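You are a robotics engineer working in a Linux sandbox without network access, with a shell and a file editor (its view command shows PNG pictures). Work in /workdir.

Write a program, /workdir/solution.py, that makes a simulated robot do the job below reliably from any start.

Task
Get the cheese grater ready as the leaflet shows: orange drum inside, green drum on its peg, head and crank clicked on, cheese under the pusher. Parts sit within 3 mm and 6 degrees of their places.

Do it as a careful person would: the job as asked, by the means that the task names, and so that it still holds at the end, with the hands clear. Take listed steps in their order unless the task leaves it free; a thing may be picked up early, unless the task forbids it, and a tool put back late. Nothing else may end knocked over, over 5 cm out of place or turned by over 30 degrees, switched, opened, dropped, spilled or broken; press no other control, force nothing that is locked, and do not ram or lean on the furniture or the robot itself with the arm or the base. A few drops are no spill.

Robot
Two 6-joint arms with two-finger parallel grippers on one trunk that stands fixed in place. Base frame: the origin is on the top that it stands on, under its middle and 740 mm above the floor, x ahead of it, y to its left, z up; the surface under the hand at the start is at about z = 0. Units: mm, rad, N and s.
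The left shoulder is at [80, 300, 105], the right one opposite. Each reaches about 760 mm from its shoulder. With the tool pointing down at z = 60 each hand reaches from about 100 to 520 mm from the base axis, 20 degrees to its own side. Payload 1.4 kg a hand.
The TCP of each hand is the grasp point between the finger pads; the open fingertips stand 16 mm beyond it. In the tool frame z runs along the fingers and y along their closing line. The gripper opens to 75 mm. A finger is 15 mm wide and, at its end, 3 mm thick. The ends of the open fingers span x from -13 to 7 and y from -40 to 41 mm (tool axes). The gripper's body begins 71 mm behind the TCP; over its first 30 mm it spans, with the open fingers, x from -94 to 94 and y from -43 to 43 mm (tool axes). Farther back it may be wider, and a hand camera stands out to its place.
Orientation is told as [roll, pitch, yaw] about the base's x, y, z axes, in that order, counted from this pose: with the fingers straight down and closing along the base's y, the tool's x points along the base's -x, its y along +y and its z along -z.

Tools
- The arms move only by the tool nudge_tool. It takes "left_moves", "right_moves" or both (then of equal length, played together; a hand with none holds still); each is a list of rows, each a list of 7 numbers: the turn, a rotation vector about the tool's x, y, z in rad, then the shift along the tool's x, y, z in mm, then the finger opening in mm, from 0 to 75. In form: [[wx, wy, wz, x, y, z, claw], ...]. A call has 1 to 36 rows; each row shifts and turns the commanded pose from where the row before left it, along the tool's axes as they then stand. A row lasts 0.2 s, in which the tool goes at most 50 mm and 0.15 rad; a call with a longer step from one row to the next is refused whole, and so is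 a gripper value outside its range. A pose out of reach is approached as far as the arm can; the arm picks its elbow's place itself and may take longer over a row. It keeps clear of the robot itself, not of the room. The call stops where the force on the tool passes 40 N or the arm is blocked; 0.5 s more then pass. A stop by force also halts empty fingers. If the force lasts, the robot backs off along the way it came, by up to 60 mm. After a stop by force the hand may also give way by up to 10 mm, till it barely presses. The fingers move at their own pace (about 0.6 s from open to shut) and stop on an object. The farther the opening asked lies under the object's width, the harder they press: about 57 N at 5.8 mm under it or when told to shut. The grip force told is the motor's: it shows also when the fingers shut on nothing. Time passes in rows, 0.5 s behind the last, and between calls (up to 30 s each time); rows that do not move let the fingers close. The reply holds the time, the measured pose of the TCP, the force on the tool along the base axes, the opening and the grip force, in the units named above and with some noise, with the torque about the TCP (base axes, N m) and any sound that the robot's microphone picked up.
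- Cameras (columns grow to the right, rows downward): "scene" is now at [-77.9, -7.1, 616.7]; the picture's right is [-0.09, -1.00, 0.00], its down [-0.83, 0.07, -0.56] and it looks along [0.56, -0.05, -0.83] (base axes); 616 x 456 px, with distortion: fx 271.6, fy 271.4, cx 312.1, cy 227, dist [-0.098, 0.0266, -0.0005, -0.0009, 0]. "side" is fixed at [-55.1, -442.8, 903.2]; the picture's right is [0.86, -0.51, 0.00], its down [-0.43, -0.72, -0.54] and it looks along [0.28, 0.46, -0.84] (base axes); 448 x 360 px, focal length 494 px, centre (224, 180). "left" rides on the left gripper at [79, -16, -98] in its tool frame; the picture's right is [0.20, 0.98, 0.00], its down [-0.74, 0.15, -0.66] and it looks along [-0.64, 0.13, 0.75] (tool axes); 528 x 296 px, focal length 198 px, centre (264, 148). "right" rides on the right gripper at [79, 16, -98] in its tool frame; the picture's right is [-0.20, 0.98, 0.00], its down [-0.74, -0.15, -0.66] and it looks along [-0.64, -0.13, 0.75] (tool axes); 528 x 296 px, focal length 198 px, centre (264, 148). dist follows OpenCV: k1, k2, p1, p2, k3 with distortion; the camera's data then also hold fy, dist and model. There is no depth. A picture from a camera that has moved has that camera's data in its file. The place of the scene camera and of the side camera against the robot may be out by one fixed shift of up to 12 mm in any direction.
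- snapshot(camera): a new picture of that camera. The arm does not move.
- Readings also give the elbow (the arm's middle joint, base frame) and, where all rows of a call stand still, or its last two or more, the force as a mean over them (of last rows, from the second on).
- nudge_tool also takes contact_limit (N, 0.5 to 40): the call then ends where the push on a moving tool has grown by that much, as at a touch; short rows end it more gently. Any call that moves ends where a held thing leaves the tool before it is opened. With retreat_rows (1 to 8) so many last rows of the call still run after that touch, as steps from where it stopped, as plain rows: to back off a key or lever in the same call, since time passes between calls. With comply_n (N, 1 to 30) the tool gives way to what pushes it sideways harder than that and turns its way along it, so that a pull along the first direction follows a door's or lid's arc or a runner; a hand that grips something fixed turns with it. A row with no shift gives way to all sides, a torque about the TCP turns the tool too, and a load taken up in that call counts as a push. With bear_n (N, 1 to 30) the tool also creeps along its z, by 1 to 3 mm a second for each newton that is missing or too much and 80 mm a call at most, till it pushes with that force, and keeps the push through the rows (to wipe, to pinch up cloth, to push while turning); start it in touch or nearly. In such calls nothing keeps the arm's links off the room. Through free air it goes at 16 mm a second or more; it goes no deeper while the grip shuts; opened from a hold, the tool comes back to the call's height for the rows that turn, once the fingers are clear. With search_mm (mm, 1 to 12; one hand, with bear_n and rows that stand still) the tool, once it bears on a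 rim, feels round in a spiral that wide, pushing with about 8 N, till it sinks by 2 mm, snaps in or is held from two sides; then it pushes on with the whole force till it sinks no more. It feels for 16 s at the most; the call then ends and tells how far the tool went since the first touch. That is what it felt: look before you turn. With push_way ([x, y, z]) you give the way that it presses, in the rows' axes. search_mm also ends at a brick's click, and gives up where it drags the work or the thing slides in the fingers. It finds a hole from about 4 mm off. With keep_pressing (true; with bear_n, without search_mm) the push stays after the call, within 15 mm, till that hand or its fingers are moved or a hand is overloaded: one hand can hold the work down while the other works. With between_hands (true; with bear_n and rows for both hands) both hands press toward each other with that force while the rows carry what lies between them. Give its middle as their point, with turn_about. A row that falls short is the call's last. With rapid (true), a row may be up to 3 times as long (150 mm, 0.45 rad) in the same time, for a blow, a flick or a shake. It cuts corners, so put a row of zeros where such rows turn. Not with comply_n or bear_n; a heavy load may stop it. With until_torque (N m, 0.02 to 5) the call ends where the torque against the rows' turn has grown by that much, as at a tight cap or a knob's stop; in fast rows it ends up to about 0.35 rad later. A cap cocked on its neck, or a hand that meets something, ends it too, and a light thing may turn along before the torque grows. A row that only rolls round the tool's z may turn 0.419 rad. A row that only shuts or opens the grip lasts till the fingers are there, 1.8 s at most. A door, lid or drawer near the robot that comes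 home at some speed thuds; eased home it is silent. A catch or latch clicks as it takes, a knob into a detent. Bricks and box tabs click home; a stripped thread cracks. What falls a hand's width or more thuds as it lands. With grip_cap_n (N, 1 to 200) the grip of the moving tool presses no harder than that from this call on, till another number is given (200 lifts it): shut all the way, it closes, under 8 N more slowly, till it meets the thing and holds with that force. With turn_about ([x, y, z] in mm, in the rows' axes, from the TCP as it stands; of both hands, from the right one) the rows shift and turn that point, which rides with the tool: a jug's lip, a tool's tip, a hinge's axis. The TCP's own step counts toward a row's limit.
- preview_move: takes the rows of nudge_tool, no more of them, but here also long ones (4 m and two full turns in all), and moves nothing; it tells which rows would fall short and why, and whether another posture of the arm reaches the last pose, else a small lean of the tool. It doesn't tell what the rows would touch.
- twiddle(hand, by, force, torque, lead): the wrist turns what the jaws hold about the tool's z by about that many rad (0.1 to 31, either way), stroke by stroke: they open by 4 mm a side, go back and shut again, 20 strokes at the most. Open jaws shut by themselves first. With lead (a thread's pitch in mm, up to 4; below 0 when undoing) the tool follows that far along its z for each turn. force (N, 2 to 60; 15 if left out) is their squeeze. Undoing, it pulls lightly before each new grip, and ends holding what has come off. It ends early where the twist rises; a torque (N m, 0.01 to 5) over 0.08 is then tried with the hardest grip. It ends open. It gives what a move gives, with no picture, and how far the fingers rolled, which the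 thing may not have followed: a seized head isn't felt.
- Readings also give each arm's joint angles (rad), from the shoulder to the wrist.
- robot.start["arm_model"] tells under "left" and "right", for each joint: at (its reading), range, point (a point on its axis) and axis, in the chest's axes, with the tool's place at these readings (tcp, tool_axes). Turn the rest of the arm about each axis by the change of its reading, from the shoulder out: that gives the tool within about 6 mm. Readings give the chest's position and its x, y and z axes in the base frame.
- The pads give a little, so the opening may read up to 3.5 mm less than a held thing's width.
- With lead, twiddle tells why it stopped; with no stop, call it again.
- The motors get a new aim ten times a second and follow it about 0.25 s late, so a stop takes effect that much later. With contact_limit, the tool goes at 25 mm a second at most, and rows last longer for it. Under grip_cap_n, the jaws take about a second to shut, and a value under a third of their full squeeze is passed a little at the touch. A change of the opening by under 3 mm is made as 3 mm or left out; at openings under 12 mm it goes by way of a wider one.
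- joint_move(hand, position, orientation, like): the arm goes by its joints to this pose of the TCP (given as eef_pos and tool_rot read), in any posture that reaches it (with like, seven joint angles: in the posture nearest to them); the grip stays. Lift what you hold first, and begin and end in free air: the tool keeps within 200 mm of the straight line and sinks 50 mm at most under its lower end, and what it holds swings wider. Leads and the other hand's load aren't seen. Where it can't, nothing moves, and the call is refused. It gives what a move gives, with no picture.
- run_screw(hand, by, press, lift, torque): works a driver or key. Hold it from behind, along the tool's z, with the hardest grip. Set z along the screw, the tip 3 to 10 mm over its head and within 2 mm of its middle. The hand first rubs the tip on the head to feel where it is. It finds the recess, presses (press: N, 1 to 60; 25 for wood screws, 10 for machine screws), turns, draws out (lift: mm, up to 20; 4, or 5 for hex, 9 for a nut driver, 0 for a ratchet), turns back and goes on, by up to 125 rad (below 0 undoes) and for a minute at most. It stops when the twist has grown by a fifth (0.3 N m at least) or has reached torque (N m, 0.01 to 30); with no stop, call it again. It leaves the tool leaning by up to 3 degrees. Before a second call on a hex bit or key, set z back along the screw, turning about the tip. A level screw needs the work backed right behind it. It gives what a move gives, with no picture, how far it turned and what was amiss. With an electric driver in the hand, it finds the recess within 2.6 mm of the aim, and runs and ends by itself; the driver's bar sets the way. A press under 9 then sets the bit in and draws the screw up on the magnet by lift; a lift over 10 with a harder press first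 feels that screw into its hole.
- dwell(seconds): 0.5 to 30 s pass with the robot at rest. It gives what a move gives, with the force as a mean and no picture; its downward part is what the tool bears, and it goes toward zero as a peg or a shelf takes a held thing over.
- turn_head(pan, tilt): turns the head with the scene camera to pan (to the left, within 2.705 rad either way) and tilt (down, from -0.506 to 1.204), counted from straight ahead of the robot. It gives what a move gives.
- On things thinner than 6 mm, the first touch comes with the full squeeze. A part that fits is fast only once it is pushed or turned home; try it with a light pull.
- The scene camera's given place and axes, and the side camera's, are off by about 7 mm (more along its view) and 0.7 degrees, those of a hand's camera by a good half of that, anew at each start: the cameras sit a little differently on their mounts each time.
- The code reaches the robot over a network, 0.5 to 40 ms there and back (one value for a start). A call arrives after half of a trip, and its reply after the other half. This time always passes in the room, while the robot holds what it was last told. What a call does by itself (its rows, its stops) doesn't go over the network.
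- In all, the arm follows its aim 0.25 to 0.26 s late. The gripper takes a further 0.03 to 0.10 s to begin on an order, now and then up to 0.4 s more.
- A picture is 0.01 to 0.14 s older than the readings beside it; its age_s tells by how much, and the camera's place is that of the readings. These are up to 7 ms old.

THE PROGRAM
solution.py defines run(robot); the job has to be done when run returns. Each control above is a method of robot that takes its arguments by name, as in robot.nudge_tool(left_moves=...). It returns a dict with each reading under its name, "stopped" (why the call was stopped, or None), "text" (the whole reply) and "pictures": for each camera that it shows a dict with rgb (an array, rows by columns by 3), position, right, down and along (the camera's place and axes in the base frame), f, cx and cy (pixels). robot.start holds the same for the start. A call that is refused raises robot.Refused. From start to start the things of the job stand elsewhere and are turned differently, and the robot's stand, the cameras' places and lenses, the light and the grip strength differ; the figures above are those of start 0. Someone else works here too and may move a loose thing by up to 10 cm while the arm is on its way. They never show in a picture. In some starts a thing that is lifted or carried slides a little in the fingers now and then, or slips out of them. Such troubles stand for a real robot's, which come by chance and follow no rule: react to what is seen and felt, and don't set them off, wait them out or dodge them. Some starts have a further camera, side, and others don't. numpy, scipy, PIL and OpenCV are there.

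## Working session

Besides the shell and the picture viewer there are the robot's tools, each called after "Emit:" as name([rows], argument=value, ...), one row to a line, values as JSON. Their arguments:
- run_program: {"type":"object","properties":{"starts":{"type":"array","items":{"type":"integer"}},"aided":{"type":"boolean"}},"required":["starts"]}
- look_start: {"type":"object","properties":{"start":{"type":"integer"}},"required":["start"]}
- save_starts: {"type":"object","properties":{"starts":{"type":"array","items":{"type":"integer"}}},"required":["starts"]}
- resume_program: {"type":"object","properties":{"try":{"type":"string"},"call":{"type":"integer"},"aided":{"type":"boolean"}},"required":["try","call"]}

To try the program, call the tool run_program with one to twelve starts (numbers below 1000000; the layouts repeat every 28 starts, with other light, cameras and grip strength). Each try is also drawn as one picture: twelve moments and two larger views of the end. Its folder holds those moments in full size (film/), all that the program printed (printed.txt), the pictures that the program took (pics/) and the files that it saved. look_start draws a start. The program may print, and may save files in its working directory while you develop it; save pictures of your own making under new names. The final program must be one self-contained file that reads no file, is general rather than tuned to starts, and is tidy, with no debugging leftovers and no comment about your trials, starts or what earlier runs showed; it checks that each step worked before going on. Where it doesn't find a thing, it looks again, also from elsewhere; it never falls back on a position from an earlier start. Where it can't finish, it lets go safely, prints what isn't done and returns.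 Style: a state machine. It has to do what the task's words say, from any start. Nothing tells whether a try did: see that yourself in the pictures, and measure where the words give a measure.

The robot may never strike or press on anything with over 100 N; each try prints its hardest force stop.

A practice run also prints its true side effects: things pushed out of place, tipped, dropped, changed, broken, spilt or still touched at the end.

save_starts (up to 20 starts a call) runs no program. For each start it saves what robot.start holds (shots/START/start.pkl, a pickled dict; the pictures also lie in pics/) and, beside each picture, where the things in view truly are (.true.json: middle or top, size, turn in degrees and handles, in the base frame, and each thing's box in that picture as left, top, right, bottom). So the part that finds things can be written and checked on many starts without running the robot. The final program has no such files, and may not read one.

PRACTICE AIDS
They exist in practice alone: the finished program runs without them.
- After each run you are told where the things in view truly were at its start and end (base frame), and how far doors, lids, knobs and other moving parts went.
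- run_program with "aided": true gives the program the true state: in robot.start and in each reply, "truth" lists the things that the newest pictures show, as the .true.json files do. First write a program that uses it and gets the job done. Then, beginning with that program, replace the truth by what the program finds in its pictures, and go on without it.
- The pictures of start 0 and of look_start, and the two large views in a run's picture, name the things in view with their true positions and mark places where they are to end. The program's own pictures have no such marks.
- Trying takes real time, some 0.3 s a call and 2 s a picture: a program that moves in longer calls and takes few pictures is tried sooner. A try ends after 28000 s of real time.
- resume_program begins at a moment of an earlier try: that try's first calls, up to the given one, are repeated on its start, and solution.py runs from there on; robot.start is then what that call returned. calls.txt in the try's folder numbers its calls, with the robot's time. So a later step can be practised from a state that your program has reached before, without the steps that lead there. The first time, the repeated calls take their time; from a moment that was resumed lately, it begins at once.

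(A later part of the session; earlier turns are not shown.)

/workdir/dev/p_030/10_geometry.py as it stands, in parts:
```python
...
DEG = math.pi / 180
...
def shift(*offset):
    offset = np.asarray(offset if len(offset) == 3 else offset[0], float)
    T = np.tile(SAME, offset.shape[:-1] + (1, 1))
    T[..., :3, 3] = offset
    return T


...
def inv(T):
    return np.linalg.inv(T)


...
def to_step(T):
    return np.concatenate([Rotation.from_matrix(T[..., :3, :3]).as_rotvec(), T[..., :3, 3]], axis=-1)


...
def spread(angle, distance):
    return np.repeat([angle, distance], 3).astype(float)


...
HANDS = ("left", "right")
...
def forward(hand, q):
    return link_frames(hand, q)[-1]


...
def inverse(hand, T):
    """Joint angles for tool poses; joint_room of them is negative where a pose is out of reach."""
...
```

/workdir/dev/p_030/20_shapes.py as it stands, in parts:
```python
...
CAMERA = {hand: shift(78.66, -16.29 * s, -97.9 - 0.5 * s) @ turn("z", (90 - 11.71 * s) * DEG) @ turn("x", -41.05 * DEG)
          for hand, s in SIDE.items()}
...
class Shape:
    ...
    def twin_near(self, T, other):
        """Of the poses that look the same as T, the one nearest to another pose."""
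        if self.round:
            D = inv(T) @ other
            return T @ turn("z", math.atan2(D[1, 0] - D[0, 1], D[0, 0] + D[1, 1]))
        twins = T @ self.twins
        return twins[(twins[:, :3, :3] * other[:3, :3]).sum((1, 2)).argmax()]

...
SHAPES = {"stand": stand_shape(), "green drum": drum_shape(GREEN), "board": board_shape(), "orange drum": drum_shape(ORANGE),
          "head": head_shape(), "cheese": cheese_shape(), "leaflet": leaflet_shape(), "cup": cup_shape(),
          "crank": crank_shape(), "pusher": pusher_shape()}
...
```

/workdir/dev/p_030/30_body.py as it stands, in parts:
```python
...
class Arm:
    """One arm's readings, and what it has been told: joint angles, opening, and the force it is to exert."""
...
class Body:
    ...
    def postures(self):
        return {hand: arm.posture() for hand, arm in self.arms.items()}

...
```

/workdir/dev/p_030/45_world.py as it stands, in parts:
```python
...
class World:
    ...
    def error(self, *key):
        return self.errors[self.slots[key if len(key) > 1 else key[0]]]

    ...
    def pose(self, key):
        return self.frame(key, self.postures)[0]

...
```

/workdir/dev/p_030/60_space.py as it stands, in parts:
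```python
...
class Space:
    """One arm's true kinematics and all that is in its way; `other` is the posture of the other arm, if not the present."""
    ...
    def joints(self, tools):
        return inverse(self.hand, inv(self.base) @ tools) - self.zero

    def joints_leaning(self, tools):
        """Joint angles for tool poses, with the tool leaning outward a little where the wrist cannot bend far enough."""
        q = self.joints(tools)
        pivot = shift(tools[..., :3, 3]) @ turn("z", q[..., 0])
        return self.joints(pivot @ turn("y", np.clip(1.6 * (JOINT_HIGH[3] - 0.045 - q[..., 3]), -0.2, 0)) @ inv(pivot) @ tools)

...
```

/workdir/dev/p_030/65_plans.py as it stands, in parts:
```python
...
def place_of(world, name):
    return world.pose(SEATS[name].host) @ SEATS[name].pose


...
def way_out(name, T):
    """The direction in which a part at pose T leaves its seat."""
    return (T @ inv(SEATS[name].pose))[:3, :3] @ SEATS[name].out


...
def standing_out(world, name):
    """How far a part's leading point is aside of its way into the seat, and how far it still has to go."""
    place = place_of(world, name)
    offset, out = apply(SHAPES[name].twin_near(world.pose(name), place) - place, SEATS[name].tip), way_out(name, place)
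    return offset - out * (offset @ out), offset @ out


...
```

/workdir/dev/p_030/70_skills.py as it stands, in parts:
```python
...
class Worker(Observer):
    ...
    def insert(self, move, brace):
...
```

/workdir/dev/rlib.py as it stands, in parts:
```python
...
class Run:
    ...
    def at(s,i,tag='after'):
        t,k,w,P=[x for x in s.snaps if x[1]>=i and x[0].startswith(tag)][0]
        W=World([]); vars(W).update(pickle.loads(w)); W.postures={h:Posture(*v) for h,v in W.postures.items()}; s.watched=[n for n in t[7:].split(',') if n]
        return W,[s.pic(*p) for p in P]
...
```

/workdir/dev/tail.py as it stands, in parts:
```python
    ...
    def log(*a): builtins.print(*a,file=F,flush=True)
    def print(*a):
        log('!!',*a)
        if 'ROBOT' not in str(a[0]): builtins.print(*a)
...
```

```bash
cd /workdir/dev; cat > /tmp/t.py <<'E'
import sys; sys.path.insert(0,'/workdir/dev')
from rlib import *
np.set_printoptions(precision=2,suppress=True,linewidth=250)
R=Run(30,93)
for i in (113,183,504):
    w,_=R.at(i); p=w.postures['right']; S=Space(w,'right'); T=w.pose('right')
    print(i,(S.joints(T)-p.q)*1e3,(S.joints_leaning(T)-p.q)*1e3, (inverse('right',forward('right',p.q))-p.q)*1e3, S.zero*1e3, w.error('right','base'))
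    n={113:'green drum',183:'head',504:'cheese'}[i]
    place=place_of(w,n); held=inv(T)@w.pose(n); a,o=standing_out(w,n)
    tool=SHAPES[n].twin_near(shift(way_out(n,place)*o)@place,w.pose(n))@inv(held)
    print(a,o,tool[:3,3]-T[:3,3],forward('right',S.joints(tool))[:3,3],forward('right',p.q)[:3,3])
E
OMP_NUM_THREADS=1 python3 /tmp/t.py 2>&1 | grep -v Warn | cut -c1-330; sed -n 1,182p ../p/10_geometry.py
```

```text
113 [ 0.  0.  0. -0. -0.  0.] [ 0.  0.  0. -0. -0.  0.] [ 0. -0.  0.  0. -0. -0.] [ -0.13  13.47   4.56  39.4   25.94 -74.1 ] [-0.   -0.01 -0.   10.19 -2.28  1.01]
[2.12 2.33 0.  ] 31.200547497212376 [-1.92 -2.29 -0.  ] [361.57 -69.01 144.79] [363.48 -66.71 144.85]
183 [ 0.  0. -0.  0.  0. -0.] [ 0.  0. -0.  0.  0. -0.] [ 0. -0.  0.  0.  0. -0.] [  2.48   8.52   3.33  43.06  26.39 -73.06] [-0.   -0.02 -0.   10.5  -2.24  0.29]
[-0.26  6.25 -0.01] 29.39142558870905 [ 0.56 -5.78  0.  ] [277.7  -48.09 254.85] [277.08 -42.17 255.  ]
504 [-0. -0.  0. -0.  0.  0.] [ 0. -0.  0. -0.  0.  0.] [-0.  0.  0.  0.  0.  0.] [  1.13   8.29   0.82  47.61  22.74 -75.17] [ 0.   -0.02 -0.   10.19 -1.74 -1.09]
[-0.44  2.8  -0.03] 61.32422789673116 [ 0.44 -2.87  0.02] [277.   -55.06 287.29] [276.52 -52.11 287.35]
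# ---------------------------------------------------------------- geometry

X, Y, Z = np.eye(3)
SAME = np.eye(4)
DEG = math.pi / 180


def norm(v):
    return np.sqrt(np.einsum("...i,...i", v, v))


def cross(a, b):
    a, b = np.asarray(a), np.asarray(b)
    return a.take((1, 2, 0), -1) * b.take((2, 0, 1), -1) - a.take((2, 0, 1), -1) * b.take((1, 2, 0), -1)


def unit(v):
    v = np.asarray(v, float)
    return v / (norm(v)[..., None] + 1e-12)


def shift(*offset):
    offset = np.asarray(offset if len(offset) == 3 else offset[0], float)
    T = np.tile(SAME, offset.shape[:-1] + (1, 1))
    T[..., :3, 3] = offset
    return T


def turn(axis, angle):
    """Turn (or array of turns) about the x, y or z axis."""
    i = ("xyz".index(axis) + 1) % 3
    j = (i + 1) % 3
    T = np.tile(SAME, np.shape(angle) + (1, 1))
    T[..., i, i] = T[..., j, j] = np.cos(angle)
    T[..., j, i] = np.sin(angle)
    T[..., i, j] = -T[..., j, i]
    return T


def all_round(n):
    return turn("z", np.arange(n) * 2 * math.pi / n)


def inv(T):
    return np.linalg.inv(T)


def apply(T, points):
    """Points (3 or n x 3) taken through a pose or through each of an array of poses."""
    points = np.asarray(points, float)
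    if points.ndim == 1:
        return T[..., :3, :3] @ points + T[..., :3, 3]
    return points @ np.swapaxes(T[..., :3, :3], -1, -2) + T[..., None, :3, 3]


def from_step(step):
    """Pose of a rotation vector and a shift."""
    T = shift(step[3:])
    T[:3, :3] = cv2.Rodrigues(np.array(step[:3], float))[0]
    return T


def to_step(T):
    return np.concatenate([Rotation.from_matrix(T[..., :3, :3]).as_rotvec(), T[..., :3, 3]], axis=-1)


def aligning(a, b):
    """The least turn that takes direction a to direction b."""
    return from_step([*(unit(cross(a, b)) * angle_between(a, b)), 0, 0, 0])


def angle_between(a, b):
    return np.arctan2(norm(cross(a, b)), np.sum(np.multiply(a, b), axis=-1))


def about(point, T):
    return shift(point) @ T @ shift(-np.asarray(point))


def twists(T):
    """Rows: how space moves (spin, speed at the origin) for unit turns about and shifts along the axes of T."""
    rows = np.zeros((6, 6))
    rows[:3, :3] = rows[3:, 3:] = T[:3, :3].T
    rows[:3, 3:] = cross(T[:3, 3], T[:3, :3].T)
    return rows


def spread(angle, distance):
    return np.repeat([angle, distance], 3).astype(float)


def heading(T):
    return math.atan2(T[1, 0], T[0, 0])


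def wrap(angle):
    return (angle + math.pi) % (2 * math.pi) - math.pi


def grid(*axes):
    return np.stack(np.meshgrid(*axes, indexing="ij"), axis=-1).reshape(-1, len(axes)).astype(float)


# ---------------------------------------------------------------- arm kinematics

HANDS = ("left", "right")
OTHER = {"left": "right", "right": "left"}
SIDE = {"left": 1.0, "right": -1.0}
BASE = {hand: shift(60, 300 * side, 0) for hand, side in SIDE.items()}
TOOL_DOWN = turn("y", math.pi)
SHOULDER, UPPER_ARM, FOREARM, WRIST_LINK, WRIST_TO_TCP = (20, 0, 105), 264, (245, 0, 60), 74, (44, 0, 166.3)
JOINT_AXES = (2, 1, 1, 1, 0, 2)
JOINT_LOW = np.array([-2.583, -1.535, 0.42, -1.535, -1.44, -2.059])
JOINT_HIGH = np.array([2.583, 2.059, 3.054, 1.535, 1.44, 2.059])
JOINT_LEVERS = np.array([400, 450, 400, 220, 170, 90])


def joints_from_reading(hand, angles):
    s = SIDE[hand]
    return np.array([-s * angles[0], angles[1], angles[3], angles[4], s * (angles[5] - math.pi / 2), s * angles[6]])


def link_frames(hand, q):
    """Frames of turret, upper arm, forearm, wrist link, wrist housing and tool."""
    turret = BASE[hand] @ turn("z", q[..., 0])
    upper = turret @ shift(SHOULDER) @ turn("y", q[..., 1])
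    fore = upper @ shift(0, 0, UPPER_ARM) @ turn("y", q[..., 2] - math.pi / 2)
    link = fore @ shift(FOREARM) @ turn("y", q[..., 3] - math.pi / 2)
    housing = link @ shift(0, 0, -WRIST_LINK) @ turn("x", q[..., 4])
    tool = housing @ turn("z", q[..., 5]) @ (TOOL_DOWN @ shift(WRIST_TO_TCP))
    return turret, upper, fore, link, housing, tool


def forward(hand, q):
    return link_frames(hand, q)[-1]


def joint_twists(hand, q):
    frames = link_frames(hand, q)
    return np.array([twists(frames[min(j, 4)])[axis] for j, axis in enumerate(JOINT_AXES)])


def joint_torques(hand, q, force, point):
    """What a force at a point does at each joint, in N m."""
    return joint_twists(hand, q) @ np.r_[cross(point, force), force] / 1000


def joint_room(q):
    return np.minimum(q - JOINT_LOW, JOINT_HIGH - q).min(axis=-1)


def joint_distance(a, b):
    """About how far the arm's parts travel between two postures."""
    return norm((a - b) * JOINT_LEVERS)


def inverse(hand, T):
    """Joint angles for tool poses; joint_room of them is negative where a pose is out of reach."""
    wrist = apply(T, -np.array(WRIST_TO_TCP)) - BASE[hand][:3, 3]
    yaw = np.arctan2(wrist[..., 1], wrist[..., 0])
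    M = turn("z", -yaw) @ T @ TOOL_DOWN
    pitch, roll = np.arctan2(M[..., 0, 2], M[..., 2, 2]), np.arctan2(M[..., 1, 0], M[..., 1, 1])
    lean = np.arcsin(np.clip(-M[..., 1, 2], -1, 1))
    out = np.hypot(wrist[..., 0], wrist[..., 1]) - SHOULDER[0] + WRIST_LINK * np.sin(pitch)
    up = wrist[..., 2] - SHOULDER[2] + WRIST_LINK * np.cos(pitch)
    fore = norm(FOREARM)
    bend = np.arccos(np.clip((out ** 2 + up ** 2 - UPPER_ARM ** 2 - fore ** 2) / (2 * UPPER_ARM * fore), -1, 1))
    shoulder = np.arctan2(out, up) - np.arctan2(fore * np.sin(bend), UPPER_ARM + fore * np.cos(bend))
    elbow = bend + math.atan2(FOREARM[2], FOREARM[0])
    return np.stack([yaw, shoulder, elbow, wrap(pitch + math.pi - shoulder - elbow), lean, roll], axis=-1)


def own_weight_torques(hand, q):
    masses = ((1, 1.2, (0, 0, 130)), (2, 1.0, (120, 0, 50)), (3, 0.45, (0, 0, -50)), (4, 0.4, (0, 0, 0)),
              (5, 0.7, (-35, 0, -95)))
    frames, axes, total = link_frames(hand, q), joint_twists(hand, q), np.zeros(6)
    for link, kg, centre in masses:
        weight = -9.81 * kg * Z
        total[:link + 1] += axes[:link + 1] @ np.r_[cross(apply(frames[link], centre), weight), weight] / 1000
    return total
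```

```bash
cd /workdir/dev; cat ../p/40_pictures.py; grep -n "^CAMERA" -A4 ../p/*.py; cat > /tmp/t.py <<'E'
import sys,glob; sys.path.insert(0,'/workdir/dev')
from rlib import *
np.set_printoptions(precision=2,suppress=True,linewidth=250)
for d in sorted(glob.glob('/workdir/runs/0[23][06-9]_*')):
    run,s=d.split('/')[-1].split('_start')
    if run<'026': continue
    R=Run(run,s); r=R.log[0][2]; o=[]
    for h in HANDS:
        c=r['pictures'][h]; C=shift(c['position']); C[:3,:3]=np.c_[c['right'],c['down'],c['along']]
        e=to_step(inv(CAMERA[h])@inv(forward(h,Arm(h,r).q))@C); e[:3]/=DEG; o+=[*e,c['f'],c['cx']]
    o=np.array(o)
    if abs(o.reshape(2,8)[:,:6]/spread(.5,1.5)).max()>1 or s=='93' or abs(o[6]-197.5)>1: print(run,s,o)
E
OMP_NUM_THREADS=1 python3 /tmp/t.py 2>&1 | grep -v Warn | cut -c1-330
```

```text
# ---------------------------------------------------------------- pictures

# For each colour: the mean and the spread of its red-green and green-blue shares.
HUES = np.array([(.43, .045, .15, .04), (-.13, .24, .08, .09), (.28, .18, .07, .05), (.17, .24, .05, .06), (.03, .04, .035, .035),
                 (.07, .08, .06, .05), (.085, .09, .04, .035), (.08, .09, .04, .035), (.03, .04, .035, .035),
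                 (.02, .01, .05, .04)], np.float32)
GLARING_YELLOW, GLARING_WHITE = np.array((.06, .19, .045, .035), np.float32), 222


def chroma(rgb):
    return (rgb[..., :2] - rgb[..., 1:]) / (rgb[..., :1] + rgb[..., 1:2] + rgb[..., 2:] + 15)


def likeness(shares, hue):
    gap = (shares - hue[..., :2]) / hue[..., 2:]
    return np.exp(-0.5 * (gap[..., 0] ** 2 + gap[..., 1] ** 2))


def balancing_gains(rgb):
    """Gains for a camera's three channels that give the wood in its picture the usual hue."""
    rgb = np.float32(rgb).reshape(-1, 3)
    wood = rgb[(likeness(chroma(rgb), HUES[WOOD]) > 0.35) & (rgb.sum(1) > 150)]
    if len(wood) < len(rgb) / 20:
        return np.ones(3, np.float32)
    return np.float32((0.427, 0.334, 0.239) / np.median(wood / wood.sum(1, keepdims=True), axis=0))


class Picture:
    """An undistorted, colour-balanced picture, with the camera's pose as read and the arms' postures at the time."""

    def __init__(self, camera, data, gains, postures):
        self.camera, self.postures, self.f = camera, postures, data["f"]
        self.centre = np.array([data["cx"], data["cy"]]) - 0.5
        self.lens = np.array([[self.f, 0, self.centre[0]], [0, self.f, self.centre[1]], [0, 0, 1]])
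        self.rgb = np.float32(data["rgb"]) * gains
        if "dist" in data:
            bent = self.lens + np.diag([0, data["fy"] - self.f, 0])
            self.rgb = cv2.undistort(self.rgb, bent, np.array(data["dist"], float), None, self.lens)
        self.size = np.array(self.rgb.shape[1::-1])
        self.given = shift(data["position"])
        self.given[:3, :3] = Rotation.from_matrix(np.column_stack([data["right"], data["down"], data["along"]])).as_matrix()
        if camera in HANDS:
            postures[camera] = postures[camera]._replace(q=inverse(camera, self.given @ inv(CAMERA[camera])))
        self.robot_depth, self.marked_from = None, SAME

    def pixels(self, points):
        return points[..., :2] / np.maximum(points[..., 2:], 1) * self.f + self.centre

    def paint(self, canvas, mesh, T, value, faces=True):
        """Fills the silhouette of a mesh whose pose in the camera's frame is T."""
        corners = apply(T, mesh.vertices)[mesh.faces[mesh.facing(inv(T)[:3, 3]) & faces]]
        for triangle in np.int32(self.pixels(corners[corners[..., 2].max(1) > 10]).round()):
            cv2.fillConvexPoly(canvas, triangle, value)

    def mark_robot(self, balls, radii, tool):
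        """Notes for each pixel the depth from which the robot blocks the view; all is given in the camera's frame."""
        depth = np.full(self.rgb.shape[:2], 1e4, np.float32)
        across = unit(cross(balls, Y))
        rims = circle(1, 0, 12)[:, :2] @ np.stack([across, cross(across, unit(balls))], 1) * radii[:, None, None]
        rims = np.int32(self.pixels(balls[:, None] + rims))
        for k in np.argsort(-balls[:, 2]):
            if balls[k, 2] > radii[k] / 2:
                cv2.fillConvexPoly(depth, rims[k], balls[k, 2])
        if self.camera in HANDS:
            self.paint(depth, gripper_mesh(self.postures[self.camera].width), tool, 140)
        self.robot_depth = cv2.erode(depth, np.ones((7, 7)))

    def shows(self, pixels, depth):
        u, v = np.clip(pixels.round(), 0, self.size - 1).astype(int).T
        return (depth > 10) & (pixels > 2).all(1) & (pixels < self.size - 3).all(1) & (depth < self.robot_depth[v, u])

    def colours_at(self, pixels):
        return cv2.remap(self.rgb, np.float32(pixels), None, cv2.INTER_LINEAR, borderMode=cv2.BORDER_REPLICATE)

    def colour_map(self, colour):
        """How much each pixel speaks for a colour. White and the board are told by their brightness too, and the leaflet
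        by there being no wood to see where it stands."""
        shares, light = chroma(self.rgb), self.rgb.sum(-1)
        alike, wood = likeness(shares, HUES[colour]), likeness(shares, HUES[WOOD]) > 0.55
        if colour == YELLOW:
            alike = np.maximum(alike, likeness(shares, GLARING_YELLOW) * (light > 480))
        elif colour == WHITE:
            alike = np.maximum(alike, self.rgb.min(-1) > GLARING_WHITE)
        light /= np.percentile(np.r_[light[wood], 300], 90)
        special = {WHITE: np.clip(2 * alike ** 2 * np.clip(light / 0.3 - 1, 0, 1) - 0.2, 0, 1), WOOD: wood,
                   BEECH: wood * np.clip((light - 0.75) / 0.4, -1, 1), PAPER: np.where(wood, -2, alike)}
        return np.float32(special.get(colour, np.clip(2 * alike - 0.2, 0, 1)))

    def find_edges(self, pixels, normals, colours, outline, reach):
        """How far along each outward normal the likeliest edge of that colour lies, and how clear it is (0 to 1)."""
        steps = np.arange(-reach - 3, reach + 4)
        line = pixels[:, None] + normals[:, None] * steps[:, None]
        profile = sum(self.colours_at(line + aside * normals[:, None, ::-1] * (1, -1)) for aside in (-1, 0, 1)) / 3
        shares, light = chroma(profile), np.log(profile.sum(-1) + 30)
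        contrast = np.hypot(light[:, 4:-2] - light[:, 2:-4], 4 * norm(shares[:, 4:-2] - shares[:, 2:-4]))
        slope = norm(profile[:, 2:] - profile[:, :-2])
        alike = likeness(shares, HUES[colours, None])
        merit = contrast / (contrast + 0.25) * (slope[:, 2:-2] >= slope[:, 1:-3]) * (slope[:, 2:-2] > slope[:, 3:-1])
        merit *= (0.1 + np.sqrt(alike[:, 1:-5])) * np.where(outline[:, None], 1.2 - 0.7 * alike[:, 5:-1], 1)
        i, k = np.arange(len(pixels)), (merit * np.exp(-(steps[3:-3] / reach) ** 2)).argmax(1)
        a, b, c = slope[i, k + 1], slope[i, k + 2], slope[i, k + 3]
        offset = steps[k + 3] + np.clip((a - c) / (2 * (a - 2 * b + c) - 1e-6), -0.5, 0.5)
        return offset, np.clip(2 * merit[i, k] - 0.1, 0, 1) * (contrast[i, k] > 0.08)


../p/20_shapes.py:129:CAMERA = {hand: shift(78.66, -16.29 * s, -97.9 - 0.5 * s) @ turn("z", (90 - 11.71 * s) * DEG) @ turn("x", -41.05 * DEG)
../p/20_shapes.py-130-          for hand, s in SIDE.items()}
../p/20_shapes.py-131-# A finger's sections along the tool's z: z, least x, most x, thickness, set-back of its inner face.
../p/20_shapes.py-132-FINGER = np.array([(-73, -90.5, 6, 18.4, 5), (-61, -90.5, 6, 18.4, 5), (-55, -67.8, 6.8, 21.1, 2.8), (-40, -49, 8.2, 15.2, 1.4),
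../p/20_shapes.py-133-                   (-20, -33.1, 8, 7.4, 0.6), (0, -14.2, 7.5, 4.4, -0.7), (16, -2.8, 4.7, 3, 0.2)])
030 73 [ -0.03   0.11   0.08  -0.12  -0.21  -0.4  197.5  264.     0.05   0.08   0.07  -0.05   0.88   2.01 197.5  264.  ]
030 93 [ -0.02   0.03   0.    -0.58   0.08   0.04 197.5  264.     0.     0.06  -0.04   0.58  -0.68   3.51 197.5  264.  ]
```

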